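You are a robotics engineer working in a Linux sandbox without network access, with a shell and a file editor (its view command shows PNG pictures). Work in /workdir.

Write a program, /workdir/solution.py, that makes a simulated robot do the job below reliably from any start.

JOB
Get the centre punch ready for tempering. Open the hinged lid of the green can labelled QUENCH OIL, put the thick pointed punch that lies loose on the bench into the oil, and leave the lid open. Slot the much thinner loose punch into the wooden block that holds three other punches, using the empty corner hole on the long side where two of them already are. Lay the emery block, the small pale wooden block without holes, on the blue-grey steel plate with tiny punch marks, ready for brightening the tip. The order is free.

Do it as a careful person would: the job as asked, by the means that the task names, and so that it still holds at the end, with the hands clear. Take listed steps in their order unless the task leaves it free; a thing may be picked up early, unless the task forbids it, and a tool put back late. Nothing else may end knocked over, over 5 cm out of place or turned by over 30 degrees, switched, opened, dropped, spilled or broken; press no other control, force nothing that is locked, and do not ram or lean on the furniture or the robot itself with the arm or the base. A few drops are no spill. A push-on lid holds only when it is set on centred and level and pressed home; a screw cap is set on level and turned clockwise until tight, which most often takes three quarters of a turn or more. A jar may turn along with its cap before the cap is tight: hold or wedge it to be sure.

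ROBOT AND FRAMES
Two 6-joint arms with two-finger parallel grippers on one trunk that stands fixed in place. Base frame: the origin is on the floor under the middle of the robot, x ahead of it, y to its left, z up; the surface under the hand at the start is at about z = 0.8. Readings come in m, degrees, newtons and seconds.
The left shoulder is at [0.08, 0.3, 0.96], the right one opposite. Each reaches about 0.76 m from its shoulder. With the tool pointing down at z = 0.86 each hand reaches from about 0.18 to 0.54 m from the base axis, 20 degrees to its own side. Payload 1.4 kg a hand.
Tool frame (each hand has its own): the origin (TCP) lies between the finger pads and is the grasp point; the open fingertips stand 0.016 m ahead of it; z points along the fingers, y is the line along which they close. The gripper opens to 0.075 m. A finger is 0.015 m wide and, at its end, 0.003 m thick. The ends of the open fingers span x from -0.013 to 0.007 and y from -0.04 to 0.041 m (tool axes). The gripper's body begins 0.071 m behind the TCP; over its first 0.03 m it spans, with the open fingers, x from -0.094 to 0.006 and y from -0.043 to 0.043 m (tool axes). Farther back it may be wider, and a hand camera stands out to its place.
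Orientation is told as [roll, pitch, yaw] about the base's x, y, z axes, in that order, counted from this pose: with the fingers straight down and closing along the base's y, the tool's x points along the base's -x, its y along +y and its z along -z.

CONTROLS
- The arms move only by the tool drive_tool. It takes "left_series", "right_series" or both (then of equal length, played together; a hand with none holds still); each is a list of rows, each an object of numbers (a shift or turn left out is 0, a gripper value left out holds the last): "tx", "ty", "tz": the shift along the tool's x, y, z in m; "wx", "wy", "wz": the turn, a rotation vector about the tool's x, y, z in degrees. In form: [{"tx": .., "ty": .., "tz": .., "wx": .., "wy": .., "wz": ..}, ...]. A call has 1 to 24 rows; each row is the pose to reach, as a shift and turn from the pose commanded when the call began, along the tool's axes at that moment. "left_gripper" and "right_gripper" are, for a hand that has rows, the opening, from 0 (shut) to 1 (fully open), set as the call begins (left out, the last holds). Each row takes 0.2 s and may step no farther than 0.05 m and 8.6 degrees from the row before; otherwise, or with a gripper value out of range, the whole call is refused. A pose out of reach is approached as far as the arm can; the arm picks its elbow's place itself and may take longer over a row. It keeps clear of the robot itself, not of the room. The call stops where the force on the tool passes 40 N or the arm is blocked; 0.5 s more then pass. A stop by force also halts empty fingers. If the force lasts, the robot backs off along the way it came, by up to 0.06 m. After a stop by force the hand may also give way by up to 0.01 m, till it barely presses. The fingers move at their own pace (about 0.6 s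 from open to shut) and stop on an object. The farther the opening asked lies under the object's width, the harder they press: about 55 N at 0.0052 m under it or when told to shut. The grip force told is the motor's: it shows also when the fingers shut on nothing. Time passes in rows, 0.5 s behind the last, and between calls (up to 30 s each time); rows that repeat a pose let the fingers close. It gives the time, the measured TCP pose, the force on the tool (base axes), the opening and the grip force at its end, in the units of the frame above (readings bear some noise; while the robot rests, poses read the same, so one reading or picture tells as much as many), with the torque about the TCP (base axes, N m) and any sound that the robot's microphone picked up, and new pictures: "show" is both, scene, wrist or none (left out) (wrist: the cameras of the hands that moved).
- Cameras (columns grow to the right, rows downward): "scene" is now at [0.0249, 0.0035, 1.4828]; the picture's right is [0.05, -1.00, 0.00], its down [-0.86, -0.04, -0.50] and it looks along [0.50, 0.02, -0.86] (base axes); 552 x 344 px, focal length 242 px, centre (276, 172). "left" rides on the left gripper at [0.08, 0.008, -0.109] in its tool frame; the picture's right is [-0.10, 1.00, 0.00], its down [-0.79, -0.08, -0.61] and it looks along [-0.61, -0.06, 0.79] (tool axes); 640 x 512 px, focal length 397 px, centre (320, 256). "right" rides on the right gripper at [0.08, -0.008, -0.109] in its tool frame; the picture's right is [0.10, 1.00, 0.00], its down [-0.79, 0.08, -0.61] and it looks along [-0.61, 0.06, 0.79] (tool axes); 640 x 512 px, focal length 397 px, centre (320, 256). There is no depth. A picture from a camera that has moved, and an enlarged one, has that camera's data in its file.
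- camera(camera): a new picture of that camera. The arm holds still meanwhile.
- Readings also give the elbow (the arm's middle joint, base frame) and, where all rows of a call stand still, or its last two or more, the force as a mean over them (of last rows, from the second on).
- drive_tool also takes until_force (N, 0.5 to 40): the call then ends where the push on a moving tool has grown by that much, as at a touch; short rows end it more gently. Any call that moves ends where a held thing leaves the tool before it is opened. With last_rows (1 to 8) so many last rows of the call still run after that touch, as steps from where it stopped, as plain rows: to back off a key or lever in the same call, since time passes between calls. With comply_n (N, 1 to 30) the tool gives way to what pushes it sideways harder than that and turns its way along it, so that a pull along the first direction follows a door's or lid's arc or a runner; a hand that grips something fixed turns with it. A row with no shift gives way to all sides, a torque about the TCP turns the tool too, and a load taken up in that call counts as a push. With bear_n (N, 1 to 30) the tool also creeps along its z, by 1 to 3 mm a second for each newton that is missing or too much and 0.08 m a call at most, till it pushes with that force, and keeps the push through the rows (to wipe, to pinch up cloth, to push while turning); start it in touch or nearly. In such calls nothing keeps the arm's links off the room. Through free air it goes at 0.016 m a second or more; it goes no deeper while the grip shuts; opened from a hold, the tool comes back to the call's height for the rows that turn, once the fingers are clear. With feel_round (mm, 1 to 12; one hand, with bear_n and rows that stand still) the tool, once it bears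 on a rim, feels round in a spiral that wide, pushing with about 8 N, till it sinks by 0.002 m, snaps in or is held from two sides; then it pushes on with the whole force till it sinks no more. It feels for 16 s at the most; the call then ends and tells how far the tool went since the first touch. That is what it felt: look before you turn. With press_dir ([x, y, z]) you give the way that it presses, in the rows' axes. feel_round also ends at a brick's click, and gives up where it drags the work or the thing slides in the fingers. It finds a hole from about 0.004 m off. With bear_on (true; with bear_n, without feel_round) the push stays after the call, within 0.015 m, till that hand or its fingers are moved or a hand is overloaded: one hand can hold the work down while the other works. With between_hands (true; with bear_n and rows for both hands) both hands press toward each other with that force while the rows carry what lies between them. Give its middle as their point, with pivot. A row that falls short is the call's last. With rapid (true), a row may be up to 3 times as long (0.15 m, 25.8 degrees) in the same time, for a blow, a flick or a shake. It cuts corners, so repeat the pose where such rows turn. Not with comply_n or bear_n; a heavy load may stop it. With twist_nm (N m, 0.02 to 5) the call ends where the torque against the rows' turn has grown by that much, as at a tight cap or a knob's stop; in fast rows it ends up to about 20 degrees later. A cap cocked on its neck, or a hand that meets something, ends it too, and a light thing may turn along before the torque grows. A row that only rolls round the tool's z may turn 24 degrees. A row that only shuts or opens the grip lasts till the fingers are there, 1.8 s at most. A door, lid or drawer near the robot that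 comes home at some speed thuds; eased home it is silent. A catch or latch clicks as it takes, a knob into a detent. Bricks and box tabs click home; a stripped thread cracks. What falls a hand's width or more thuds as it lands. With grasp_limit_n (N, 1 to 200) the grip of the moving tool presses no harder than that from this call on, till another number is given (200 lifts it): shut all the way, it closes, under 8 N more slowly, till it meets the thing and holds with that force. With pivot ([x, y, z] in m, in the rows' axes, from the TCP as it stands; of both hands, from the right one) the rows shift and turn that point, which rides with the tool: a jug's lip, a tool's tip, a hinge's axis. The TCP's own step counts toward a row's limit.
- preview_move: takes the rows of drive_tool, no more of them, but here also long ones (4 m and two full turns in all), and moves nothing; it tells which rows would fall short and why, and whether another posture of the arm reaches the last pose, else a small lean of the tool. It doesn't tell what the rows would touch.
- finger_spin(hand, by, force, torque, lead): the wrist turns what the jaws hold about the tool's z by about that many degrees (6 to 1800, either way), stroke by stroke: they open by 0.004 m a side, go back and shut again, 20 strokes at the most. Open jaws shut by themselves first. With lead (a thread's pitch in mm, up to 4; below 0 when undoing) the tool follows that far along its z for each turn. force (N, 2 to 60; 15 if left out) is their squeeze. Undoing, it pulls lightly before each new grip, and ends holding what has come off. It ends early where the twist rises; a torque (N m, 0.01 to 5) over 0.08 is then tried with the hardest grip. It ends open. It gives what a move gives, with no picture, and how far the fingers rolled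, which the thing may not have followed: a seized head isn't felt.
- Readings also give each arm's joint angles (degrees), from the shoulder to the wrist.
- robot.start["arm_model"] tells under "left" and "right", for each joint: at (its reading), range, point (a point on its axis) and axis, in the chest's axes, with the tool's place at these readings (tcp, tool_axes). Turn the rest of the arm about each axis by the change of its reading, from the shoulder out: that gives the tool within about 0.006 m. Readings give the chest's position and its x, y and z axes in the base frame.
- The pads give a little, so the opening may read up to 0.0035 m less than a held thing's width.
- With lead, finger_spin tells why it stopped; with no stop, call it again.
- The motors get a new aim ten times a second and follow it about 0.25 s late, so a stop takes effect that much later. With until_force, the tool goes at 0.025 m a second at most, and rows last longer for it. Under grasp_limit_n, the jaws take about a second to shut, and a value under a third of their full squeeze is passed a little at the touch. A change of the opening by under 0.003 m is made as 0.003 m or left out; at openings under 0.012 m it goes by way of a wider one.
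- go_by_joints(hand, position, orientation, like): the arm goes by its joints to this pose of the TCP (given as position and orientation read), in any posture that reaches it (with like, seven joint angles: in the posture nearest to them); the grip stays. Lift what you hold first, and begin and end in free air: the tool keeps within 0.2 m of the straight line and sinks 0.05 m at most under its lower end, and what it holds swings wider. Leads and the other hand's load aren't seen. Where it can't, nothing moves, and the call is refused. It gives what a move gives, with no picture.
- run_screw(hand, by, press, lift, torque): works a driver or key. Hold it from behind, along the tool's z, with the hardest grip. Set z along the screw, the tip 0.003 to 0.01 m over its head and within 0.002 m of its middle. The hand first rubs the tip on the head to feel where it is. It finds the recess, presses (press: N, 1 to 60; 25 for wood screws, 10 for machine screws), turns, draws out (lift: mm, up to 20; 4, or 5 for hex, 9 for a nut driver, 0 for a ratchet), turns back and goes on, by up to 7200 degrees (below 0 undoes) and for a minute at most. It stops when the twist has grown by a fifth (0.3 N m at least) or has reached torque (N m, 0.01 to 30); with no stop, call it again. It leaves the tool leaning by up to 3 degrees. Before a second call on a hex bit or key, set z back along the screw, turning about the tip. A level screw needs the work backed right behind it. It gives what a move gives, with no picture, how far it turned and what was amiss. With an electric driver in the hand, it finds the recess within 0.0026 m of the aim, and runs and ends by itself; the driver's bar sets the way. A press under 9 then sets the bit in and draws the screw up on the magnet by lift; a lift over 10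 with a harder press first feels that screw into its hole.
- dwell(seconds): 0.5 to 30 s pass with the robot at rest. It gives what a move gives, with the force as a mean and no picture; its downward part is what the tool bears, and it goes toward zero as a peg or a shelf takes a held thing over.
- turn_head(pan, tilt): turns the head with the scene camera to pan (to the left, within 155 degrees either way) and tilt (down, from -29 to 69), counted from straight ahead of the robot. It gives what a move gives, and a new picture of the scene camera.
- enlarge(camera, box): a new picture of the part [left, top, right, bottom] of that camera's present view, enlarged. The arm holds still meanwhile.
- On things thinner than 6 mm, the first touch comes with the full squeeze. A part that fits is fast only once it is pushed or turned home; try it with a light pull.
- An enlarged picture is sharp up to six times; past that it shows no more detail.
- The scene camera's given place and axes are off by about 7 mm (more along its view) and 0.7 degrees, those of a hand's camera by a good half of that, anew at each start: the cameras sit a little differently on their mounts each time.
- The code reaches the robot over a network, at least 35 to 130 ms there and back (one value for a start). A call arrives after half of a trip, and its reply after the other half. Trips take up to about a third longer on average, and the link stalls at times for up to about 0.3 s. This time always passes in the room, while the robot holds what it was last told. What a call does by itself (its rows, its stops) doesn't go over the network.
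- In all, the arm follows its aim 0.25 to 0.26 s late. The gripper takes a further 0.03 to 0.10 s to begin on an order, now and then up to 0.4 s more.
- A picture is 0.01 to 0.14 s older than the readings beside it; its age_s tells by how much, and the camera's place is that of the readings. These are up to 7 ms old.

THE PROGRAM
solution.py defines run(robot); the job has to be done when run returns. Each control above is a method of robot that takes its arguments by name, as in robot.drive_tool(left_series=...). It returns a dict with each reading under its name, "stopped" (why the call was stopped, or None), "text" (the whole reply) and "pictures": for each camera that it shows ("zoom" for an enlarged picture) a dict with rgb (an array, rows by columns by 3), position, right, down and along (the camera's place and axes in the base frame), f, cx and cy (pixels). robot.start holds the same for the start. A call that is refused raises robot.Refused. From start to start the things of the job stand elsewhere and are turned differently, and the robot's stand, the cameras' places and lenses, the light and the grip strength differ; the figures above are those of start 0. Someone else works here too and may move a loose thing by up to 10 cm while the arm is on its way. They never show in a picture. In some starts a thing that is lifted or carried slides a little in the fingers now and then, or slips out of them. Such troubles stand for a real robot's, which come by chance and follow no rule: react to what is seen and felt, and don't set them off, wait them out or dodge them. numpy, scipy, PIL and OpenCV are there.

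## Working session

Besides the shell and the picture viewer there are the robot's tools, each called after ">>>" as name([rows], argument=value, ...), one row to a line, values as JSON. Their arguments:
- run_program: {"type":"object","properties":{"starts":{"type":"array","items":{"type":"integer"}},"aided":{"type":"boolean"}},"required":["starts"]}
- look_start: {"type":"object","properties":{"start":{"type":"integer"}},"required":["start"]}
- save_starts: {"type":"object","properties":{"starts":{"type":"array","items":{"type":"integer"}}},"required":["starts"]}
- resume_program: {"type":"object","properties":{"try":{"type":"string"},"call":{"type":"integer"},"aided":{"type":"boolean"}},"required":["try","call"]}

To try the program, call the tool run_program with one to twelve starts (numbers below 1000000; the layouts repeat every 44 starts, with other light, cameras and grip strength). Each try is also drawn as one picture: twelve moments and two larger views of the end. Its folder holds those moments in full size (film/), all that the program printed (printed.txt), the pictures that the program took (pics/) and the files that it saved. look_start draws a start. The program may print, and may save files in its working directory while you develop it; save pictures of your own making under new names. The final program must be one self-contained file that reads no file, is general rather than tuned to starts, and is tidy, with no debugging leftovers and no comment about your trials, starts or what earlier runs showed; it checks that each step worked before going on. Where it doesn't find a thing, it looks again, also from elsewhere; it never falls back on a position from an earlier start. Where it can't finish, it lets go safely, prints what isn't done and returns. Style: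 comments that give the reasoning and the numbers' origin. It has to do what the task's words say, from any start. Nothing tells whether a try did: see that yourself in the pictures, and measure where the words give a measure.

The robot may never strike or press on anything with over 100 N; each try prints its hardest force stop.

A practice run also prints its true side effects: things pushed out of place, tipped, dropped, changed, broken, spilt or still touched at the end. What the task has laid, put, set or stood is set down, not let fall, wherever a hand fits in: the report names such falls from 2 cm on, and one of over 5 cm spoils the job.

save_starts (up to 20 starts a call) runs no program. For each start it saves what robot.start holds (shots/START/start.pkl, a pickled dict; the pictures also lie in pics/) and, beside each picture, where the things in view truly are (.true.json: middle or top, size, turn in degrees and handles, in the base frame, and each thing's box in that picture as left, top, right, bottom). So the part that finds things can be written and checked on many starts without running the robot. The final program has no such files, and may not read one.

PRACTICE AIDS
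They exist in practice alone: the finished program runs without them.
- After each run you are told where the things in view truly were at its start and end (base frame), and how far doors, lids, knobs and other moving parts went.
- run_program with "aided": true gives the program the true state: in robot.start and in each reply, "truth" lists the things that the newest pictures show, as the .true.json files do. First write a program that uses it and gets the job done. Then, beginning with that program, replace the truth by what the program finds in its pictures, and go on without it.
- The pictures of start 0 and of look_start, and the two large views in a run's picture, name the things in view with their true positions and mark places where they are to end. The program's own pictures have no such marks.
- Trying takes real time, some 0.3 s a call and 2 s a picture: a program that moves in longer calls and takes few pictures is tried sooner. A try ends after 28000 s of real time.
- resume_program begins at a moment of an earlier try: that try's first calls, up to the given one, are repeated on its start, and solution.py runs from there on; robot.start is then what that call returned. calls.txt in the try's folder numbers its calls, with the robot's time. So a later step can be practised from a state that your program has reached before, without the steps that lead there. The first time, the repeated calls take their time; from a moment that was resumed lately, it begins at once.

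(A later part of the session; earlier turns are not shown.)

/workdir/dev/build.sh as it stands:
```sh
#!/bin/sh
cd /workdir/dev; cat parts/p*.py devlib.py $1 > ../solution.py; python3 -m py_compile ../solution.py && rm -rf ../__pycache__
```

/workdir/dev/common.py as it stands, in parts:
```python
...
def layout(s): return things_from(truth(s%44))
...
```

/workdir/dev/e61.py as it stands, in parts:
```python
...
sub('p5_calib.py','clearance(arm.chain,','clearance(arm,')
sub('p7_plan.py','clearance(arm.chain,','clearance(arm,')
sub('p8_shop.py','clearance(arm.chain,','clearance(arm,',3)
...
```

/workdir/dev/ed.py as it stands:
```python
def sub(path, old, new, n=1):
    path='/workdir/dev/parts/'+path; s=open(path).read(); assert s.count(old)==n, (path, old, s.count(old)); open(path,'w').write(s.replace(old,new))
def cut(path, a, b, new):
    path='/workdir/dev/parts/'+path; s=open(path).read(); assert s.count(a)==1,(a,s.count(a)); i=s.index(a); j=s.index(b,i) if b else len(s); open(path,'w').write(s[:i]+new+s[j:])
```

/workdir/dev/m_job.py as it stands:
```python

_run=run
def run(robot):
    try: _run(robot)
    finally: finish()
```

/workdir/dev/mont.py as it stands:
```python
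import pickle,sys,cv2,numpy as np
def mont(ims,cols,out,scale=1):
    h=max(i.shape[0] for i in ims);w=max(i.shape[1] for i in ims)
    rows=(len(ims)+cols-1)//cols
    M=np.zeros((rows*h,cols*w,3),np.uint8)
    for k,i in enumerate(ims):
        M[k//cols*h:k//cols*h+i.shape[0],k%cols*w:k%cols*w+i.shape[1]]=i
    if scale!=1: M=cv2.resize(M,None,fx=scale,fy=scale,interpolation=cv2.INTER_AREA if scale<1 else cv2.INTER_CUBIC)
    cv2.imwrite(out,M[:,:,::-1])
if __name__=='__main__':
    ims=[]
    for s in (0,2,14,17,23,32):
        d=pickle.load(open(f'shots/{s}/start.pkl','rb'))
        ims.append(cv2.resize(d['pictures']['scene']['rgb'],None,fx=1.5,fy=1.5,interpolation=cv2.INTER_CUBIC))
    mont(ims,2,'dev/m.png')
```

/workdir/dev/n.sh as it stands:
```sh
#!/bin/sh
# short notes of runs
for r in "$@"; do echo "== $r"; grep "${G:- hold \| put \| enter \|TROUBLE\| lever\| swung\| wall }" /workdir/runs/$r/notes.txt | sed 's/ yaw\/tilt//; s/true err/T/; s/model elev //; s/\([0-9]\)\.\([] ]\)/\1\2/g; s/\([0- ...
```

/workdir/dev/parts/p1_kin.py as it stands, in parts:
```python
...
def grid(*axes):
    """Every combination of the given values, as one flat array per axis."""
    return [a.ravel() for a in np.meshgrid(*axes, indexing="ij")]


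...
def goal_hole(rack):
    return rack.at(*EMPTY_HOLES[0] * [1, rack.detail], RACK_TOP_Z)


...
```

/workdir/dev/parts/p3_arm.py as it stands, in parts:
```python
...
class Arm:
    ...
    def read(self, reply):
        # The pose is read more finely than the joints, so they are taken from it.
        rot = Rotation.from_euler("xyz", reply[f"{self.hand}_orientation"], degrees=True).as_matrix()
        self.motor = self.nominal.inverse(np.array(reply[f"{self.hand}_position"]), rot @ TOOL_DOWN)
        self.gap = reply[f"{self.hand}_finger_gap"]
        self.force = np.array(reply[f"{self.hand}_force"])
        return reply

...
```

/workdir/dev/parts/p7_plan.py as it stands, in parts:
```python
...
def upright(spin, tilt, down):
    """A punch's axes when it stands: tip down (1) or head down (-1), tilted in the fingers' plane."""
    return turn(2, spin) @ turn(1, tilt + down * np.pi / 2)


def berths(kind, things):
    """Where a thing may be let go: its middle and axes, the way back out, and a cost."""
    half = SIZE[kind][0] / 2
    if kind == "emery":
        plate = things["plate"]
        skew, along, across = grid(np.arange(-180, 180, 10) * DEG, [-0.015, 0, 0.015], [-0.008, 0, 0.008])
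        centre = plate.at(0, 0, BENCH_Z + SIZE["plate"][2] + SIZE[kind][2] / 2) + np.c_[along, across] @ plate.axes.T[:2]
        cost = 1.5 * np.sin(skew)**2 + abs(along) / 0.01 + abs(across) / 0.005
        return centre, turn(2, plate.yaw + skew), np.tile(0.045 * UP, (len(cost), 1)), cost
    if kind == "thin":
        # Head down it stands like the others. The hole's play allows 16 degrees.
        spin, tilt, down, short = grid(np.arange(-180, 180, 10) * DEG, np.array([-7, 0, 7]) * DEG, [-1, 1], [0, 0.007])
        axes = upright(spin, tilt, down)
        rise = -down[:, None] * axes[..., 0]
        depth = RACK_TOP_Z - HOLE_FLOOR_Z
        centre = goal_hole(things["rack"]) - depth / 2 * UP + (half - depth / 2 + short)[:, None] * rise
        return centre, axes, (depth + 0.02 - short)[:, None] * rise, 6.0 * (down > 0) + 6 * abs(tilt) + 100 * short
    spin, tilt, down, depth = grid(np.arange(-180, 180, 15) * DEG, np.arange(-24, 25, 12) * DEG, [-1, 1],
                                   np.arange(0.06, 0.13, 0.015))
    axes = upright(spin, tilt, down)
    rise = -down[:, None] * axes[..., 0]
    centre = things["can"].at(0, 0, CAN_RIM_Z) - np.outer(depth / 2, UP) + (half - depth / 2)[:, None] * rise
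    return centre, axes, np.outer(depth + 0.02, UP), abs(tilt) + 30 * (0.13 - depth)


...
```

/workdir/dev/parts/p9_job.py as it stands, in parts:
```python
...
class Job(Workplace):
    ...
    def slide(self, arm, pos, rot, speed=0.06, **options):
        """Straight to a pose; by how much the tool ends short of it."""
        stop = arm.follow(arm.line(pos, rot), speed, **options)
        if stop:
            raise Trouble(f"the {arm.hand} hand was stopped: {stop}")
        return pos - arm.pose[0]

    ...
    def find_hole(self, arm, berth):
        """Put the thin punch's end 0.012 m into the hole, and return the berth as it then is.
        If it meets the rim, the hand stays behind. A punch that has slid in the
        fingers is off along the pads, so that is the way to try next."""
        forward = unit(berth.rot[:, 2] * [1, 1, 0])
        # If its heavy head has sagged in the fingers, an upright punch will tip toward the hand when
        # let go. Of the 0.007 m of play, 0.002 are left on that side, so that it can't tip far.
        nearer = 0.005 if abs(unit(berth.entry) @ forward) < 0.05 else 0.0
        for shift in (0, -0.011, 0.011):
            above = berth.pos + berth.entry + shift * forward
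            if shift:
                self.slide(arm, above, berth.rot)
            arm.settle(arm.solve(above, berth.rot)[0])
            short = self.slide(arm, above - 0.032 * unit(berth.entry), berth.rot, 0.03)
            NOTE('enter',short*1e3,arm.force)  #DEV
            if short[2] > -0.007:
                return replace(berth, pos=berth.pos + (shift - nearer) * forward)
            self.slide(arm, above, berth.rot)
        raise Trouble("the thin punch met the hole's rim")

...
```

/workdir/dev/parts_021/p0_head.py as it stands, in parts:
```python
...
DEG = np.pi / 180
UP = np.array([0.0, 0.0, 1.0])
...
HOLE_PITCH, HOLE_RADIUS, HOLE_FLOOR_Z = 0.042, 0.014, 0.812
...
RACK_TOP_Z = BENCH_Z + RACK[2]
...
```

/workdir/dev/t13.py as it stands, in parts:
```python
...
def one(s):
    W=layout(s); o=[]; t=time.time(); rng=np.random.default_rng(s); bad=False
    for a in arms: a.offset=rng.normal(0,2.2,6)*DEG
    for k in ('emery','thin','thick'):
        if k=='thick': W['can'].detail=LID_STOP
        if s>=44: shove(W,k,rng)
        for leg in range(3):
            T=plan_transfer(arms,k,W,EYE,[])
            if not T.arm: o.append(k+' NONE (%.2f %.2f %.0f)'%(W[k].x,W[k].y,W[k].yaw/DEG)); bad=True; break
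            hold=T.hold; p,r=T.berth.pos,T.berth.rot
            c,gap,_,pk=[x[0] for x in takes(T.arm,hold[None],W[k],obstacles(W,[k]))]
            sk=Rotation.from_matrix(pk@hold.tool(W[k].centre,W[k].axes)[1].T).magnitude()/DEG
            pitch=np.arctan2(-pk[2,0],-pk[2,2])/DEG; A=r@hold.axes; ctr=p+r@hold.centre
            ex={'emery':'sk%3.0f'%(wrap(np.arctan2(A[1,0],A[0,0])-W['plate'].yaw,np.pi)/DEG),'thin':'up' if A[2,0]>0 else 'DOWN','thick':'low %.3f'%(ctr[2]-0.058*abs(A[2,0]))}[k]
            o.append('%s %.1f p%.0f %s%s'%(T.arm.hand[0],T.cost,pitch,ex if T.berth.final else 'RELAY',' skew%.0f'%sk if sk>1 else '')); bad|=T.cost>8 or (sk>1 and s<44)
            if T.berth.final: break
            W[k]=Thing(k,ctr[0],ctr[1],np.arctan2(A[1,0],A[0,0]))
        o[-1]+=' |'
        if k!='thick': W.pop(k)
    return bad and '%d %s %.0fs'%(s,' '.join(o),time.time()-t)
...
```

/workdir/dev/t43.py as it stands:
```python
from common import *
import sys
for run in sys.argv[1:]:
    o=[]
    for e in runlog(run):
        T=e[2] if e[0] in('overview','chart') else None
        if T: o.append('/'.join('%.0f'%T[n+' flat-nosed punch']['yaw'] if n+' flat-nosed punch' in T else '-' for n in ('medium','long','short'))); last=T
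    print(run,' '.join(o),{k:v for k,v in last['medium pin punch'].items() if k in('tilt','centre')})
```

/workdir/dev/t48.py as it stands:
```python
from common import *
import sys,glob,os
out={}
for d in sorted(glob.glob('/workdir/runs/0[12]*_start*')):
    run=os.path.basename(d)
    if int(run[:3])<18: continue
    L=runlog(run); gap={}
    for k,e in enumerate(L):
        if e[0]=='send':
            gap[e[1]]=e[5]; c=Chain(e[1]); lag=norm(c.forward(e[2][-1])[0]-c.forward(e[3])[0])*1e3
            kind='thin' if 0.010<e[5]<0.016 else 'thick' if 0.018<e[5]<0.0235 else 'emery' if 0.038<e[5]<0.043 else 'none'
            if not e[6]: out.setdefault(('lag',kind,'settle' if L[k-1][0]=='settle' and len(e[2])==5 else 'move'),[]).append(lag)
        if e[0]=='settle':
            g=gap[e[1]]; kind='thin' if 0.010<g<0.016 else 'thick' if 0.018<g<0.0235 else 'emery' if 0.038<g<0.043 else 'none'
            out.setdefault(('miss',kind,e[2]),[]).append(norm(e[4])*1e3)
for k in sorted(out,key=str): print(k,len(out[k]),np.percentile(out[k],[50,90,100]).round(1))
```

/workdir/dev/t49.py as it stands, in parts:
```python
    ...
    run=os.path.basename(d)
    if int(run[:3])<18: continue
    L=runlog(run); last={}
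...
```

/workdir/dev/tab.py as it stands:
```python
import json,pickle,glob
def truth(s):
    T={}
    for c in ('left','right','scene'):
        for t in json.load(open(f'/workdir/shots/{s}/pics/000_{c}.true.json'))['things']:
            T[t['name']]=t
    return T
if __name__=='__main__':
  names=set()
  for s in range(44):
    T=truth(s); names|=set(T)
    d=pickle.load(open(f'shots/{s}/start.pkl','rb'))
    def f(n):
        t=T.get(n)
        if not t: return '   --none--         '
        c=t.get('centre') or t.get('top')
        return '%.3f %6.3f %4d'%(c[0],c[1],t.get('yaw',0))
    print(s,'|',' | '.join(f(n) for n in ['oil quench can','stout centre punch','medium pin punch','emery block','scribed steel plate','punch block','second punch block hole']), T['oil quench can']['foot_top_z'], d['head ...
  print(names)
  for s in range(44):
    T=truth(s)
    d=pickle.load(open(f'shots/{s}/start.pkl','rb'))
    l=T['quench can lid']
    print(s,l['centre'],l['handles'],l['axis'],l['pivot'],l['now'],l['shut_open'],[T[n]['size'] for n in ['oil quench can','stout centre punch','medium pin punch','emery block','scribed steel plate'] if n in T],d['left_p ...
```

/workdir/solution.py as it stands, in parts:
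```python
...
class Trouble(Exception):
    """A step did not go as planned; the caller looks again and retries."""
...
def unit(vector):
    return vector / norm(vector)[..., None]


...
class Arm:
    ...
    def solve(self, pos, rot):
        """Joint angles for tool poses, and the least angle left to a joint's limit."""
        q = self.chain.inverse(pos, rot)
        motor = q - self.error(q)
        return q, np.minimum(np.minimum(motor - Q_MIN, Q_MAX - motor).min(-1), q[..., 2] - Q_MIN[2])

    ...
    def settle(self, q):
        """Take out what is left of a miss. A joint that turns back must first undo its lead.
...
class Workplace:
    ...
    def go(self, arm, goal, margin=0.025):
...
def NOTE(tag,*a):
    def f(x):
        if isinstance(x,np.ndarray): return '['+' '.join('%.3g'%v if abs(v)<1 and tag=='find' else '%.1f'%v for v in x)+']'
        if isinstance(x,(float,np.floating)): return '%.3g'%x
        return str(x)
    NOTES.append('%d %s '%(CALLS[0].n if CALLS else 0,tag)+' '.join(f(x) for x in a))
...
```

```bash
cd /workdir/dev && ./build.sh m_job.py && python3 - <<'E'
from common import *
for s in range(44):
    W=layout(s); print(s,'bench %.2f'%W['bench'].x,' '.join('%s %.2f'%(k,W[k].x) for k in ('thin','thick','emery') if k in W and W[k].x<0.36), end=' | ')
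E
```

```text
0 bench 0.33 thin 0.36 | 1 bench 0.33  | 2 bench 0.38  | 3 bench 0.28 thin 0.34 | 4 bench 0.28 thick 0.36 | 5 bench 0.28 thin 0.36 thick 0.34 | 6 bench 0.38  | 7 bench 0.38  | 8 bench 0.28 thin 0.32 thick 0.33 | 9 bench 0.28  | 10 bench 0.38  | 11 bench 0.33  | 12 bench 0.38  | 13 bench 0.33  | 14 bench 0.33 thin 0.35 | 15 bench 0.38  | 16 bench 0.33  | 17 bench 0.28 thin 0.32 thick 0.32 | 18 bench 0.33  | 19 bench 0.33  | 20 bench 0.28  | 21 bench 0.28 thin 0.34 | 22 bench 0.33  | 23 bench 0.33  | 24 bench 0.28 thin 0.33 thick 0.33 | 25 bench 0.38  | 26 bench 0.38  | 27 bench 0.38  | 28 bench 0.33  | 29 bench 0.28 thin 0.34 emery 0.32 | 30 bench 0.28 thin 0.33 | 31 bench 0.38  | 32 bench 0.33  | 33 bench 0.33  | 34 bench 0.38  | 35 bench 0.33  | 36 bench 0.38  | 37 bench 0.33  | 38 bench 0.33  | 39 bench 0.23 thin 0.35 thick 0.34 | 40 bench 0.33  | 41 bench 0.33  | 42 bench 0.28 thin 0.36 thick 0.35 | 43 bench 0.28 thin 0.34 thick 0.33 | 
```

>>> run_program(starts=[42,1,16,26,32,39], aided=true)

```text
start 42: the program ran to its end; ended at 327 s after 185 calls; force stops 0; side effects: none; picture: runs/024_start42/film.png
truly, at the start (base frame, m): quench can lid middle [0.435, 0.265, 0.986], turned to -0.0 degrees (shut 0.0, open 105.0); stout centre punch middle [0.346, 0.168, 0.811], turned -178.0 degrees; oil quench can middle [0.435, 0.263, 0.89], turned -179.0 degrees; medium pin punch middle [0.357, 0.542, 0.807], turned -118.0 degrees; second punch block hole top [0.438, 0.489, 0.812], turned -90.0 degrees; emery block middle [0.541, 0.002, 0.811], turned -38.0 degrees; scribed steel plate middle [0.672, 0.226, 0.806], turned -87.0 degrees; punch block middle [0.48, 0.51, 0.83], turned -90.0 degrees; long flat-nosed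 punch middle [0.522, 0.531, 0.887], turned -17.0 degrees; rusty steel plate middle [0.71, -0.335, 0.805], turned -2.0 degrees; punch drawer middle [0.47, 0.689, 0.692], slid to 0.0 (shut 0.0, open 0.33); abrasives drawer middle [0.47, 0.12, 0.692], slid to 0.0 (shut 0.0, open 0.33); spark button middle [0.735, -0.15, 0.833], slid to -0.0 (shut 0.0, open 0.006); wire brush middle [0.717, 0.609, 0.814], turned -86.0 degrees; forge gas knob middle [0.737, -0.088, 0.835], turned to 0.0 degrees (shut 0.0, open 160.0)
truly, at the end (base frame, m): quench can lid middle [0.436, 0.186, 1.042], turned to 105.0 degrees (shut 0.0, open 105.0); stout centre punch middle [0.439, 0.263, 0.847], turned -60.0 degrees; oil quench can middle [0.435, 0.263, 0.89], turned -179.0 degrees; medium pin punch middle [0.435, 0.489, 0.872], turned -35.0 degrees; second punch block hole top [0.438, 0.489, 0.812], turned -90.0 degrees; emery block middle [0.672, 0.225, 0.823], turned -47.0 degrees; scribed steel plate middle [0.672, 0.226, 0.806], turned -87.0 degrees; medium flat-nosed punch middle [0.48, 0.489, 0.877], turned -40.0 degrees; long flat-nosed punch middle [0.522, 0.531, 0.887], turned -32.0 degrees; punch block middle [0.48, 0.51, 0.83], turned -90.0 degrees; short flat-nosed punch middle [0.522, 0.489, 0.872], turned -44.0 degrees
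truly, parts that move: quench can lid turns from 0 (shut) to 105 (open) degrees: -0 at the start, -0 to 105 on the way, 105 at the end; punch drawer slides from 0 (shut) to 330 (open) mm: 0 at the start, 0 to 0 on the way, 0 at the end; abrasives drawer slides from 0 (shut) to 330 (open) mm: 0 at the start, 0 to 0 on the way, 0 at the end; spark button slides from 0 (shut) to 6 (open) mm: -0 at the start, -0 to -0 on the way, -0 at the end; forge gas knob turns from 0 (shut) to 160 (open) degrees: 0 at the start, 0 to 0 on the way, 0 at the end; forge door turns from 0 (shut) to 110 (open) degrees: 0 at the start, 0 to 0 on the way, 0 at the end
The job is done.

start 1: the program ran to its end; ended at 347 s after 207 calls; force stops 0; side effects: none; picture: runs/024_start1/film.png
truly, at the start (base frame, m): quench can lid middle [0.679, -0.01, 0.986], turned to -0.0 degrees (shut 0.0, open 105.0); stout centre punch middle [0.443, -0.088, 0.811], turned -116.0 degrees; oil quench can middle [0.68, -0.008, 0.89], turned -24.0 degrees; medium pin punch middle [0.441, 0.057, 0.807], turned -91.0 degrees; second punch block hole top [0.488, 0.239, 0.812], turned -90.0 degrees; emery block middle [0.438, -0.242, 0.811], turned -22.0 degrees; scribed steel plate middle [0.693, -0.201, 0.806], turned -113.0 degrees; medium flat-nosed punch middle [0.53, 0.239, 0.877], turned -7.0 degrees; punch block middle [0.53, 0.26, 0.83], turned -90.0 degrees; long flat-nosed punch middle [0.572, 0.281, 0.887], turned -17.0 degrees; short flat-nosed punch middle [0.572, 0.239, 0.872], turned -18.0 degrees; punch drawer middle [0.52, 0.439, 0.692], slid to 0.0 (shut 0.0, open 0.33); abrasives drawer middle [0.52, -0.13, 0.692], slid to 0.0 (shut 0.0, open 0.33);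 wire brush middle [0.767, 0.359, 0.814], turned -86.0 degrees; forge gas knob middle [0.787, -0.338, 0.835], turned to 0.0 degrees (shut 0.0, open 160.0)
truly, at the end (base frame, m): quench can lid middle [0.711, 0.063, 1.042], turned to 105.0 degrees (shut 0.0, open 105.0); stout centre punch middle [0.662, 0.003, 0.862], turned -31.0 degrees; oil quench can middle [0.68, -0.008, 0.89], turned -23.0 degrees; medium pin punch middle [0.483, 0.236, 0.872], turned 12.0 degrees; second punch block hole top [0.488, 0.239, 0.812], turned -90.0 degrees; emery block middle [0.69, -0.201, 0.823], turned 48.0 degrees; scribed steel plate middle [0.693, -0.201, 0.806], turned -113.0 degrees; vice screw bar middle [0.265, 0.825, 0.846], turned to 0.0 degrees (shut 0.0, open 200.0); vice jaw middle [0.34, 0.825, 0.87], slid to 0.0 (shut 0.0, open 0.08)
truly, parts that move: quench can lid turns from 0 (shut) to 105 (open) degrees: -0 at the start, -0 to 105 on the way, 105 at the end; punch drawer slides from 0 (shut) to 330 (open) mm: 0 at the start, 0 to 0 on the way, 0 at the end; abrasives drawer slides from 0 (shut) to 330 (open) mm: 0 at the start, 0 to 0 on the way, 0 at the end; forge gas knob turns from 0 (shut) to 160 (open) degrees: 0 at the start, 0 to 0 on the way, 0 at the end; vice screw bar turns from 0 (shut) to 200 (open) degrees: 0 at the start, 0 to 0 on the way, 0 at the end; vice jaw slides from 0 (shut) to 80 (open) mm: 0 at the start, 0 to 0 on the way, 0 at the end; forge door turns from 0 (shut) to 110 (open) degrees: 0 at the start, 0 to 0 on the way, 0 at the end; spark button slides from 0 (shut) to 6 (open) mm: -0 at the start, -0 to -0 on the way, -0 at the end
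The job is done.

start 16: the program ran to its end; ended at 349 s after 209 calls; force stops 0; side effects: none; picture: runs/024_start16/film.png
truly, at the start (base frame, m): quench can lid middle [0.558, 0.087, 0.986], turned to -0.0 degrees (shut 0.0, open 105.0); stout centre punch middle [0.445, -0.027, 0.811], turned 95.0 degrees; oil quench can middle [0.56, 0.087, 0.89], turned -88.0 degrees; medium pin punch middle [0.37, 0.159, 0.807], turned 41.0 degrees; second punch block hole top [0.488, 0.239, 0.812], turned -90.0 degrees; emery block middle [0.449, -0.306, 0.811], turned 46.0 degrees; scribed steel plate middle [0.587, -0.176, 0.806], turned 161.0 degrees; medium flat-nosed punch middle [0.53, 0.239, 0.877], turned -7.0 degrees; punch block middle [0.53, 0.26, 0.83], turned -90.0 degrees; long flat-nosed punch middle [0.572, 0.281, 0.887], turned -17.0 degrees; short flat-nosed punch middle [0.572, 0.239, 0.872], turned -18.0 degrees; punch drawer middle [0.52, 0.439, 0.692], slid to 0.0 (shut 0.0, open 0.33); abrasives drawer middle [0.52, -0.13, 0.692], slid to 0.0 (shut 0.0, open 0.33); wire brush middle [0.767, 0.359, 0.814], turned -86.0 degrees; forge gas knob middle [0.787, -0.338, 0.835], turned to 0.0 degrees (shut 0.0, open 160.0); beeswax tin middle [0.7, 0.6, 0.811], turned -90.0 degrees
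truly, at the end (base frame, m): quench can lid middle [0.637, 0.09, 1.042], turned to 105.0 degrees (shut 0.0, open 105.0); stout centre punch middle [0.558, 0.108, 0.862], turned -86.0 degrees; oil quench can middle [0.56, 0.087, 0.89], turned -88.0 degrees; medium pin punch middle [0.481, 0.237, 0.872], turned 57.0 degrees; second punch block hole top [0.488, 0.239, 0.812], turned -90.0 degrees; emery block middle [0.587, -0.175, 0.823], turned -19.0 degrees; scribed steel plate middle [0.587, -0.176, 0.806], turned 161.0 degrees; vice screw bar middle [0.265, 0.825, 0.846], turned to 0.0 degrees (shut 0.0, open 200.0); vice jaw middle [0.34, 0.825, 0.87], slid to 0.0 (shut 0.0, open 0.08)
truly, parts that move: quench can lid turns from 0 (shut) to 105 (open) degrees: -0 at the start, -0 to 105 on the way, 105 at the end; punch drawer slides from 0 (shut) to 330 (open) mm: 0 at the start, 0 to 0 on the way, 0 at the end; abrasives drawer slides from 0 (shut) to 330 (open) mm: 0 at the start, 0 to 0 on the way, 0 at the end; forge gas knob turns from 0 (shut) to 160 (open) degrees: 0 at the start, 0 to 0 on the way, 0 at the end; vice screw bar turns from 0 (shut) to 200 (open) degrees: 0 at the start, 0 to 0 on the way, 0 at the end; vice jaw slides from 0 (shut) to 80 (open) mm: 0 at the start, 0 to 0 on the way, 0 at the end; bench grinder switch turns from -7 (shut) to 7 (open) degrees: -7 at the start, -7 to -7 on the way, -7 at the end; forge door turns from 0 (shut) to 110 (open) degrees: 0 at the start, 0 to 0 on the way, 0 at the end
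The job is done.

start 26: the program ran to its end; ended at 346 s after 212 calls; force stops 0; side effects: none; picture: runs/024_start26/film.png
truly, at the start (base frame, m): quench can lid middle [0.58, 0.121, 0.986], turned to -0.0 degrees (shut 0.0, open 105.0); stout centre punch middle [0.541, -0.017, 0.811], turned 4.0 degrees; oil quench can middle [0.582, 0.121, 0.89], turned -88.0 degrees; medium pin punch middle [0.438, 0.296, 0.807], turned -158.0 degrees; second punch block hole top [0.538, 0.289, 0.812], turned -90.0 degrees; emery block middle [0.587, -0.193, 0.811], turned -66.0 degrees; scribed steel plate middle [0.701, -0.124, 0.806], turned 66.0 degrees; medium flat-nosed punch middle [0.58, 0.289, 0.877], turned -7.0 degrees; punch block middle [0.58, 0.31, 0.83], turned -90.0 degrees; short flat-nosed punch middle [0.622, 0.289, 0.872], turned -18.0 degrees; long flat-nosed punch middle [0.622, 0.331, 0.887], turned -17.0 degrees; punch drawer middle [0.57, 0.489, 0.692], slid to 0.0 (shut 0.0, open 0.33); abrasives drawer middle [0.57, -0.08, 0.692], slid to 0.0 (shut 0.0, open 0.33); wire brush middle [0.817, 0.409, 0.814], turned -86.0 degrees; forge gas knob middle [0.837, -0.288, 0.835], turned to 0.0 degrees (shut 0.0, open 160.0)
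truly, at the end (base frame, m): quench can lid middle [0.659, 0.124, 1.042], turned to 105.0 degrees (shut 0.0, open 105.0); stout centre punch middle [0.583, 0.142, 0.862], turned -95.0 degrees; oil quench can middle [0.582, 0.121, 0.89], turned -88.0 degrees; medium pin punch middle [0.535, 0.294, 0.872], turned -3.0 degrees; second punch block hole top [0.538, 0.289, 0.812], turned -90.0 degrees; emery block middle [0.696, -0.127, 0.823], turned 36.0 degrees; scribed steel plate middle [0.701, -0.124, 0.806], turned 66.0 degrees
truly, parts that move: quench can lid turns from 0 (shut) to 105 (open) degrees: -0 at the start, -0 to 105 on the way, 105 at the end; punch drawer slides from 0 (shut) to 330 (open) mm: 0 at the start, 0 to 0 on the way, 0 at the end; abrasives drawer slides from 0 (shut) to 330 (open) mm: 0 at the start, 0 to 0 on the way, 0 at the end; forge gas knob turns from 0 (shut) to 160 (open) degrees: 0 at the start, 0 to 0 on the way, 0 at the end; bench grinder switch turns from -7 (shut) to 7 (open) degrees: -7 at the start, -7 to -7 on the way, -7 at the end; spark button slides from 0 (shut) to 6 (open) mm: -0 at the start, -0 to -0 on the way, -0 at the end; forge door turns from 0 (shut) to 110 (open) degrees: 0 at the start, 0 to 0 on the way, 0 at the end
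The job is done.

start 32: the program ran to its end; ended at 340 s after 191 calls; force stops 0; side effects: none; picture: runs/024_start32/film.png
truly, at the start (base frame, m): quench can lid middle [0.422, 0.265, 0.986], turned to -0.0 degrees (shut 0.0, open 105.0); stout centre punch middle [0.379, 0.127, 0.811], turned 17.0 degrees; oil quench can middle [0.424, 0.264, 0.89], turned -112.0 degrees; medium pin punch middle [0.389, 0.433, 0.807], turned -78.0 degrees; second punch block hole top [0.488, 0.439, 0.812], turned -90.0 degrees; emery block middle [0.459, -0.063, 0.811], turned 16.0 degrees; scribed steel plate middle [0.691, 0.215, 0.806], turned -63.0 degrees; medium flat-nosed punch middle [0.53, 0.439, 0.877], turned -7.0 degrees; short flat-nosed punch middle [0.572, 0.439, 0.872], turned -18.0 degrees; punch block middle [0.53, 0.46, 0.83], turned -90.0 degrees; abrasives drawer middle [0.52, 0.07, 0.692], slid to 0.0 (shut 0.0, open 0.33); wire brush middle [0.767, 0.559, 0.814], turned -86.0 degrees; rusty steel plate middle [0.76, -0.385, 0.805], turned -2.0 degrees; punch drawer middle [0.52, 0.639, 0.692], slid to 0.0 (shut 0.0, open 0.33); rubbing stone middle [0.88, 0.357, 0.805], turned -87.0 degrees; forge gas knob middle [0.787, -0.138, 0.835], turned to 0.0 degrees (shut 0.0, open 160.0)
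truly, at the end (base frame, m): quench can lid middle [0.495, 0.235, 1.042], turned to 105.0 degrees (shut 0.0, open 105.0); stout centre punch middle [0.444, 0.261, 0.861], turned 170.0 degrees; oil quench can middle [0.424, 0.264, 0.89], turned -112.0 degrees; medium pin punch middle [0.498, 0.433, 0.869], turned -11.0 degrees; second punch block hole top [0.488, 0.439, 0.812], turned -90.0 degrees; emery block middle [0.691, 0.215, 0.823], turned -33.0 degrees; scribed steel plate middle [0.691, 0.215, 0.806], turned -63.0 degrees; medium flat-nosed punch middle [0.53, 0.439, 0.877], turned -62.0 degrees; punch block middle [0.53, 0.46, 0.83], turned -90.0 degrees; long flat-nosed punch middle [0.572, 0.481, 0.887], turned -33.0 degrees
truly, parts that move: quench can lid turns from 0 (shut) to 105 (open) degrees: -0 at the start, -0 to 105 on the way, 105 at the end; abrasives drawer slides from 0 (shut) to 330 (open) mm: 0 at the start, 0 to 0 on the way, 0 at the end; punch drawer slides from 0 (shut) to 330 (open) mm: 0 at the start, 0 to 0 on the way, 0 at the end; forge gas knob turns from 0 (shut) to 160 (open) degrees: 0 at the start, 0 to 0 on the way, 0 at the end; spark button slides from 0 (shut) to 6 (open) mm: -0 at the start, -0 to -0 on the way, -0 at the end; forge door turns from 0 (shut) to 110 (open) degrees: 0 at the start, 0 to 0 on the way, 0 at the end
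The job is done.

start 39: the program ran to its end; ended at 469 s after 268 calls; force stops 0; side effects: none; picture: runs/024_start39/film.png
truly, at the start (base frame, m): quench can lid middle [0.462, 0.029, 0.986], turned to -0.0 degrees (shut 0.0, open 105.0); stout centre punch middle [0.343, -0.076, 0.811], turned -178.0 degrees; oil quench can middle [0.464, 0.029, 0.89], turned -95.0 degrees; medium pin punch middle [0.348, 0.048, 0.807], turned -68.0 degrees; second punch block hole top [0.388, 0.239, 0.812], turned -90.0 degrees; emery block middle [0.497, -0.242, 0.811], turned 150.0 degrees; scribed steel plate middle [0.608, -0.004, 0.806], turned 48.0 degrees; medium flat-nosed punch middle [0.43, 0.239, 0.877], turned -7.0 degrees; punch block middle [0.43, 0.26, 0.83], turned -90.0 degrees; long flat-nosed punch middle [0.472, 0.281, 0.887], turned -17.0 degrees; short flat-nosed punch middle [0.472, 0.239, 0.872], turned -18.0 degrees; abrasives drawer middle [0.42, -0.13, 0.692], slid to 0.0 (shut 0.0, open 0.33); punch drawer middle [0.42, 0.439, 0.692], slid to 0.0 (shut 0.0, open 0.33); forge gas knob middle [0.687, -0.338, 0.835], turned to 0.0 degrees (shut 0.0, open 160.0); spark button middle [0.685, -0.4, 0.833], slid to -0.0 (shut 0.0, open 0.006); wire brush middle [0.667, 0.359, 0.814], turned -86.0 degrees
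truly, at the end (base frame, m): quench can lid middle [0.541, 0.023, 1.042], turned to 105.0 degrees (shut 0.0, open 105.0); stout centre punch middle [0.463, 0.031, 0.842], turned -174.0 degrees; oil quench can middle [0.464, 0.029, 0.89], turned -95.0 degrees; medium pin punch middle [0.386, 0.24, 0.872], turned 28.0 degrees; emery block middle [0.61, -0.002, 0.823], turned -132.0 degrees; scribed steel plate middle [0.608, -0.004, 0.806], turned 49.0 degrees; abrasives drawer middle [0.42, -0.13, 0.692], slid to 0.0 (shut 0.0, open 0.33); short flat-nosed punch middle [0.472, 0.239, 0.872], turned -9.0 degrees; forge gas knob middle [0.687, -0.338, 0.835], turned to 0.0 degrees (shut 0.0, open 160.0); medium flat-nosed punch middle [0.43, 0.239, 0.877], turned -36.0 degrees; rubbing stone middle [0.78, 0.157, 0.805], turned -87.0 degrees; long flat-nosed punch middle [0.472, 0.281, 0.887], turned -23.0 degrees; punch block middle [0.43, 0.26, 0.83], turned -90.0 degrees; water quench pot middle [0.885, -0.145, 0.883], turned -70.0 degrees; spark button middle [0.685, -0.4, 0.833], slid to -0.0 (shut 0.0, open 0.006); forge door middle [0.758, -0.395, 0.982], turned to 0.0 degrees (shut 0.0, open 110.0)
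truly, parts that move: quench can lid turns from 0 (shut) to 105 (open) degrees: -0 at the start, -0 to 105 on the way, 105 at the end; abrasives drawer slides from 0 (shut) to 330 (open) mm: 0 at the start, 0 to 0 on the way, 0 at the end; punch drawer slides from 0 (shut) to 330 (open) mm: 0 at the start, 0 to 0 on the way, 0 at the end; forge gas knob turns from 0 (shut) to 160 (open) degrees: 0 at the start, 0 to 0 on the way, 0 at the end; spark button slides from 0 (shut) to 6 (open) mm: -0 at the start, -0 to -0 on the way, -0 at the end; forge door turns from 0 (shut) to 110 (open) degrees: 0 at the start, 0 to 0 on the way, 0 at the end; bench grinder switch turns from -7 (shut) to 7 (open) degrees: -7 at the start, -7 to -7 on the way, -7 at the end; vice jaw slides from 0 (shut) to 80 (open) mm: 0 at the start, 0 to 0 on the way, 0 at the end
The job is done.
```

```bash
cd /workdir/dev && python3 t43.py 024_start42 024_start1 024_start16 024_start26 024_start32 024_start39 | sed 's/ .*{/ /'; sed -i 's/int(run\[:3\])<18/int(run[:3])<22/' t48.py t49.py; python3 t48.py; python3 t49.py | grep -E '^(none|thin)'; G=' hold \| put \| enter \|TROUBLE\| plan ' ./n.sh 024_start32 024_start39
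```

```text
024_start42 'centre': [0.435, 0.489, 0.872], 'tilt': 90}
024_start1 'centre': [0.483, 0.236, 0.872], 'tilt': 90}
024_start16 'centre': [0.481, 0.237, 0.872], 'tilt': 90}
024_start26 'centre': [0.535, 0.294, 0.872], 'tilt': 90}
024_start32 'centre': [0.498, 0.433, 0.869], 'tilt': 70}
024_start39 'centre': [0.386, 0.24, 0.872], 'tilt': 90}
== 024_start32
80 plan emery left 1.78 True
e [1 -1 -2] -33 0 (-0) | 96 put emery True [0.3 -0.7 -1.9] [-1.5 -0.7 0.6] T [1 0 -1] -33 0 (0)
108 plan thin left 4.77 True
e [-2 -1 -1] -12 83 (83) | 126 enter [-0.8 -0.3 -2.5] [0.1 -0.7 0.9]
128 put thin True [-0.2 -0.4 -1.2] [1.3 -0.1 2.3] T [-2 -2 -2] -10 83 (83)
161 plan thick left 2.74 True
e [0 -2 1] 162 89 (-89) | 180 put thick True [-0.7 -1.6 1.7] [-0.2 -1.3 -1.1] T [-1 -2 1] 161 89 (-89)
== 024_start39
87 plan emery right 1.14 True
e [3 3 1] -132 0 (0) | 106 put emery True [0.7 0.4 1.1] [0 -0.2 0.7] T [2 3 2] -132 0 (0)
124 plan thin right 3.42 False
e [1 -1 -2] -99 0 (0) | 142 put thin False [1.1 0.4 -1.1] [-2.5 -5.8 3.0] T [1 -1 -1] -99 0 (0)
160 plan thin left 0.228 True
e [-1 -1 -1] 129 92 (90) | 179 enter [-0.5 0.1 -0.7] [-0.2 1.8 2.0]
181 put thin True [-1.1 -0.2 -2.0] [-0.6 -0.8 1.8] T [-1 -2 -2] 137 92 (89)
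228 plan thick left 3.39 True
e [-0 -2 -3] 179 65 (-65) | 250 put thick True [0.6 -0.9 1.4] [0.4 -0.8 -0.1] T [0 -1 -4] -179 66 (-66)Traceback (most recent call last):
  File "/workdir/dev/t48.py", line 7, in <module>
    L=runlog(run); gap={}
  File "/workdir/dev/common.py", line 16, in runlog
    def runlog(run): return pickle.load(open(f'/workdir/runs/{run}/log.pkl','rb'))
                                        ~~~~^^^^^^^^^^^^^^^^^^^^^^^^^^^^^^^^^^^^^
FileNotFoundError: [Errno 2] No such file or directory: '/workdir/runs/023_start0/log.pkl'
Traceback (most recent call last):
  File "/workdir/dev/t49.py", line 7, in <module>
    L=runlog(run); last={}
  File "/workdir/dev/common.py", line 16, in runlog
    def runlog(run): return pickle.load(open(f'/workdir/runs/{run}/log.pkl','rb'))
                                        ~~~~^^^^^^^^^^^^^^^^^^^^^^^^^^^^^^^^^^^^^
FileNotFoundError: [Errno 2] No such file or directory: '/workdir/runs/023_start0/log.pkl'
```

```bash
cd /workdir/dev && sed -i "s/    L=runlog(run);/    if run.startswith('023'): continue\n    L=runlog(run);/" t48.py t49.py; python3 t48.py; python3 t49.py | grep -E '^(none|thin)'
cp parts/p7_plan.py /tmp/p7_tilt.py; cp parts/p9_job.py /tmp/p9_tilt.py; python3 - <<'E'
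from ed import *
cut('p7_plan.py','''        # Head down it stands like the others.''','''    spin, tilt, down, depth = grid(''','''        # Head down it stands like the others. It is let go upright, or it would tip against the rim.
        spin, down, short = grid(np.arange(-180, 180, 10) * DEG, [-1, 1], [0, 0.007])
        centre = goal_hole(things["rack"]) + np.outer(HOLE_FLOOR_Z - RACK_TOP_Z + half + short, UP)
        entry = np.outer(RACK_TOP_Z - HOLE_FLOOR_Z + 0.02 - short, UP)
        return centre, upright(spin, 0.0, down), entry, 6.0 * (down > 0) + 100 * short
''')
s=open('t13.py').read()
s=s.replace("        if s>=44: shove","        if k=='thick': break\n        if s>=44: shove").replace("bad|=T.cost>8 or (sk>1 and s<44)","bad|=k=='thin' and (T.cost>4.5 or 'DOWN' in ex and T.berth.final)").replace("        for leg in range(3):","        for leg in range(3*(k=='thin')):").replace("        o[-1]+=' |'\n","")
open('t52.py','w').write(s)
E
time python3 t52.py $(seq 0 131)
```

```text
('lag', 'emery', 'move') 59 [ 5.  12.8 20. ]
('lag', 'none', 'move') 1229 [ 3.7  7.1 31.3]
('lag', 'none', 'settle') 77 [ 5.5  8.8 12.7]
('lag', 'thick', 'move') 106 [ 8.5 25.6 38.4]
('lag', 'thin', 'move') 97 [ 5.2 11.9 19.2]
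('lag', 'thin', 'settle') 17 [ 5.7 10.9 11.6]
('miss', 'none', 0) 83 [1.3 2.4 4.4]
('miss', 'none', 1) 35 [1.3 2.9 4.2]
('miss', 'none', 2) 16 [1.8 2.6 3.4]
('miss', 'thin', 0) 14 [2.  2.9 3.2]
('miss', 'thin', 1) 11 [1.3 2.6 2.7]
('miss', 'thin', 2) 4 [1.4 1.9 2. ]
none 62 before [1.8 3.4] after1 [1.4 3. ] after last [1.6 2. ]
thin 17 before [2.2 3. ] after1 [1.4 2.5] after last [1.5 1.9]
65 l 6.1 p-10 RELAY skew12 l 0.1 p-20 up 3s
71 l 7.8 p30 RELAY l 0.2 p-20 up 3s
103 l 5.7 p-30 RELAY l 0.1 p-20 up 3s
120 l 7.6 p-25 RELAY l 0.2 p-15 up 3sTraceback (most recent call last):
  File "/workdir/dev/t49.py", line 21, in <module>
    print(kind,len(S),'before',np.percentile(b[n==0],[50,90]).round(1),'after1',np.percentile(a[n==0],[50,90]).round(1),'after last',np.percentile(a[n==2],[50,90]).round(1))
                               ~~~~~~~~~~~~~^^^^^^^^^^^^^^^^^
    return _quantile_unchecked(
        a, q, axis, out, overwrite_input, method, keepdims, weights)
    return _ureduce(a,
                    func=_quantile_ureduce_func,
    ...<5 lines>...
                    overwrite_input=overwrite_input,
                    method=method)
    r = func(a, **kwargs)
    result = _quantile(arr,
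                       quantiles=q,
    ...<2 lines>...
                       out=out,
                       weights=wgt)
    slices_having_nans = np.isnan(arr[-1, ...])
                                  ~~~^^^^^^^^^
IndexError: index -1 is out of bounds for axis 0 with size 0

real	1m50.045s
user	3m27.954s
sys	0m7.954s
```

```bash
cd /workdir/dev && python3 - <<'E'
from ed import *
cut('p9_job.py','        forward = unit(berth.rot[:, 2] * [1, 1, 0])','        raise Trouble("the thin punch met','''        forward = unit(berth.rot[:, 2] * [1, 1, 0])
        for shift in (0, -0.011, 0.011):
            above = berth.pos + berth.entry + shift * forward
            if shift:
                self.slide(arm, above, berth.rot)
            arm.settle(arm.solve(above, berth.rot)[0])
            short = self.slide(arm, above - 0.032 * UP, berth.rot, 0.03)
            NOTE('enter',short*1e3,arm.force)  #DEV
            if short[2] > -0.007:
                # If its heavy head has sagged in the fingers, it will tip toward the hand when let
                # go. Of the 0.007 m of play, 0.002 are left on that side, so that it can't tip far.
                return replace(berth, pos=berth.pos + (shift - 0.005) * forward)
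            self.slide(arm, above, berth.rot)
''')
E
cat > final.sh <<'E'
#!/bin/sh
cd /workdir/dev; cat parts/p*.py | grep -v '#DEV' > ../solution.py; python3 -m py_compile ../solution.py && rm -rf ../__pycache__
E
chmod +x final.sh; ./final.sh; wc ../solution.py; awk 'length>120{print FILENAME": "FNR": "length}' ../solution.py | wc -l;  awk 'length>125{print FNR": "length": "$0}' ../solution.py
cat > lint.py <<'E'
import ast,re,collections
s=open('/workdir/solution.py').read(); t=ast.parse(s)
names=collections.Counter(re.findall(r'[A-Za-z_]\w*',s))
for n in ast.walk(t):
    if isinstance(n,(ast.FunctionDef,ast.ClassDef)) and names[n.name]<2: print('unused def',n.name)
    if isinstance(n,ast.FunctionDef):
        loads={x.id for x in ast.walk(n) if isinstance(x,ast.Name) and isinstance(x.ctx,ast.Load)}
        stores={x.id for x in ast.walk(n) if isinstance(x,ast.Name) and isinstance(x.ctx,ast.Store)}|{a.arg for a in n.args.args}
        for u in stores-loads-{'_','self'}: print('unused in',n.name,u)
for n in t.body:
    if isinstance(n,ast.Assign):
        for x in ast.walk(n):
            if isinstance(x,ast.Name) and isinstance(x.ctx,ast.Store) and names[x.id]<2: print('unused const',x.id)
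import builtins
defined={x.id for x in ast.walk(t) if isinstance(x,ast.Name) and isinstance(x.ctx,ast.Store)}|{n.name for n in ast.walk(t) if isinstance(n,(ast.FunctionDef,ast.ClassDef))}|{a.arg for a in ast.walk(t) if isinstance(a,ast.arg)}|{(a.asname or a.name) for a in ast.walk(t) if isinstance(a,ast.alias)}|{h.name for h in ast.walk(t) if isinstance(h,ast.ExceptHandler)}|set(dir(builtins))
print('undefined',{x.id for x in ast.walk(t) if isinstance(x,ast.Name)}-defined)
attrs=collections.Counter(x.attr for x in ast.walk(t) if isinstance(x,ast.Attribute) and isinstance(x.ctx,ast.Load))
print('attr never read',{x.attr for x in ast.walk(t) if isinstance(x,ast.Attribute) and isinstance(x.ctx,ast.Store)}-set(attrs))
E
python3 lint.py
```

```text
 2023 12803 99632 ../solution.py
17
995: 133:         jump = np.where(steel, np.maximum(3 * jump[..., 1] + 0.5 * abs(jump[..., 0]), 0), np.sqrt(jump**2 @ np.float32([1, 1.7, 6])))
1056: 127:         flanks = [np.stack(grid([0.7 * end], np.linspace(-0.3, 0.3, 5), [0.5 * end * far]), 1) * SIZE[kind] for end in (-1, 1)]
1088: 129:             guesses = [replace(can, yaw=can.yaw + a, detail=known.detail if known else 0.0) for a in np.arange(0, 360, 90) * DEG]
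1411: 128:     x, y, yaw = grid(bench.x + np.arange(0.08, 0.33, 0.04), bench.y + np.arange(-0.42, 0.43, 0.04), np.arange(0, 360, 20) * DEG)
1528: 129:         q = q[np.logical_and.accumulate((slack > min(slack[0], LEAST_SLACK) - 0.1 * DEG) & (room > min(room[0], 0.002) - 0.001))]
1562: 127:         x, y = grid(*(np.linspace(low, high, 20) for low, high in work_area(bench, "plate") + [[-0.02, -0.02], [0.06, -0.06]]))
1753: 126:         if "thin" in self.released and self.ask(view, lambda look: hole_filled(self.without(look, "can"), rack), rack.centre):
unused def wrap
unused def __getitem__
unused in set_down short
undefined set()
attr never read {'force'}
```

```bash
cd /workdir/dev && awk 'length>120 && !/#DEV/{print FILENAME":"FNR": "$0}' parts/p*.py; grep -n "wrap(" parts/*.py
```

```text
parts/p1_kin.py:254:     on_hand = centre[..., None, :] + (np.concatenate([sharp, BODY[:, :3] * [1, chain.side, 1]]) + WRIST_TO_TCP) @ flip(rot)
parts/p1_kin.py:255:     on_arm = np.stack([centre - 0.055 * wrist_axes[..., 0]] + [pitch + f * (elbow - pitch) for f in (0, 0.2, 0.4, 0.6)], -2)
parts/p5_calib.py:15: ARM_ERRORS = np.array([[0] * 6 + [0, 0, 0, 0, -0.9 * DEG, 0] + [0] * 6 + [0, 0.4 * DEG, 1.8 * DEG, 1.6 * DEG, 4 * DEG, 0],
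parts/p6_find.py:151:         jump = np.where(steel, np.maximum(3 * jump[..., 1] + 0.5 * abs(jump[..., 0]), 0), np.sqrt(jump**2 @ np.float32([1, 1.7, 6])))
parts/p6_find.py:175:         along, across = np.moveaxis(np.stack(np.meshgrid(offsets, offsets, indexing="ij"), -1) @ turn(2, yaw)[:2, :2], -1, 0)
parts/p6_find.py:212:         flanks = [np.stack(grid([0.7 * end], np.linspace(-0.3, 0.3, 5), [0.5 * end * far]), 1) * SIZE[kind] for end in (-1, 1)]
parts/p6_find.py:230:     centre, axes, support, share = fit(view, pieces(thing.kind, thing.detail), thing.centre, thing.axes, freedoms, reach)
parts/p6_find.py:243:             can = max((refined(view, replace(can, yaw=a), 0.009) for a in np.arange(0, 90, 18) * DEG), key=lambda f: f[1])[0]
parts/p6_find.py:244:             guesses = [replace(can, yaw=can.yaw + a, detail=known.detail if known else 0.0) for a in np.arange(0, 360, 90) * DEG]
parts/p7_plan.py:214:         centre = plate.at(0, 0, BENCH_Z + SIZE["plate"][2] + SIZE[kind][2] / 2) + np.c_[along, across] @ plate.axes.T[:2]
parts/p7_plan.py:265:     x, y, yaw = grid(bench.x + np.arange(0.08, 0.33, 0.04), bench.y + np.arange(-0.42, 0.43, 0.04), np.arange(0, 360, 20) * DEG)
parts/p7_plan.py:300:             costs[transfer.arm] += 1.5 * (Rotation.from_matrix(holds.axes @ transfer.hold.axes.T).magnitude() < 12 * DEG)
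parts/p8_shop.py:61:         q = q[np.logical_and.accumulate((slack > min(slack[0], LEAST_SLACK) - 0.1 * DEG) & (room > min(room[0], 0.002) - 0.001))]
parts/p8_shop.py:81:         steps = [np.linspace(a, b - t, n) if n > 1 else [(a + b - t) / 2] for a, b, t, n in zip(low, high, tile, counts)]
parts/p8_shop.py:95:         x, y = grid(*(np.linspace(low, high, 20) for low, high in work_area(bench, "plate") + [[-0.02, -0.02], [0.06, -0.06]]))
parts/p9_job.py:93:         if "thin" in self.released and self.ask(view, lambda look: hole_filled(self.without(look, "can"), rack), rack.centre):
parts/p9_job.py:221:             self.things[kind] = Thing(kind, x, y, np.arctan2(axes[1, 0], axes[0, 0]), lift=z - BENCH_Z - SIZE[kind][2] / 2)
parts/p1_kin.py:35:def wrap(angle, period=2 * np.pi):
parts/p7_plan.py:76:    return total.min(), np.unwrap(rows[::-1], axis=0)
```

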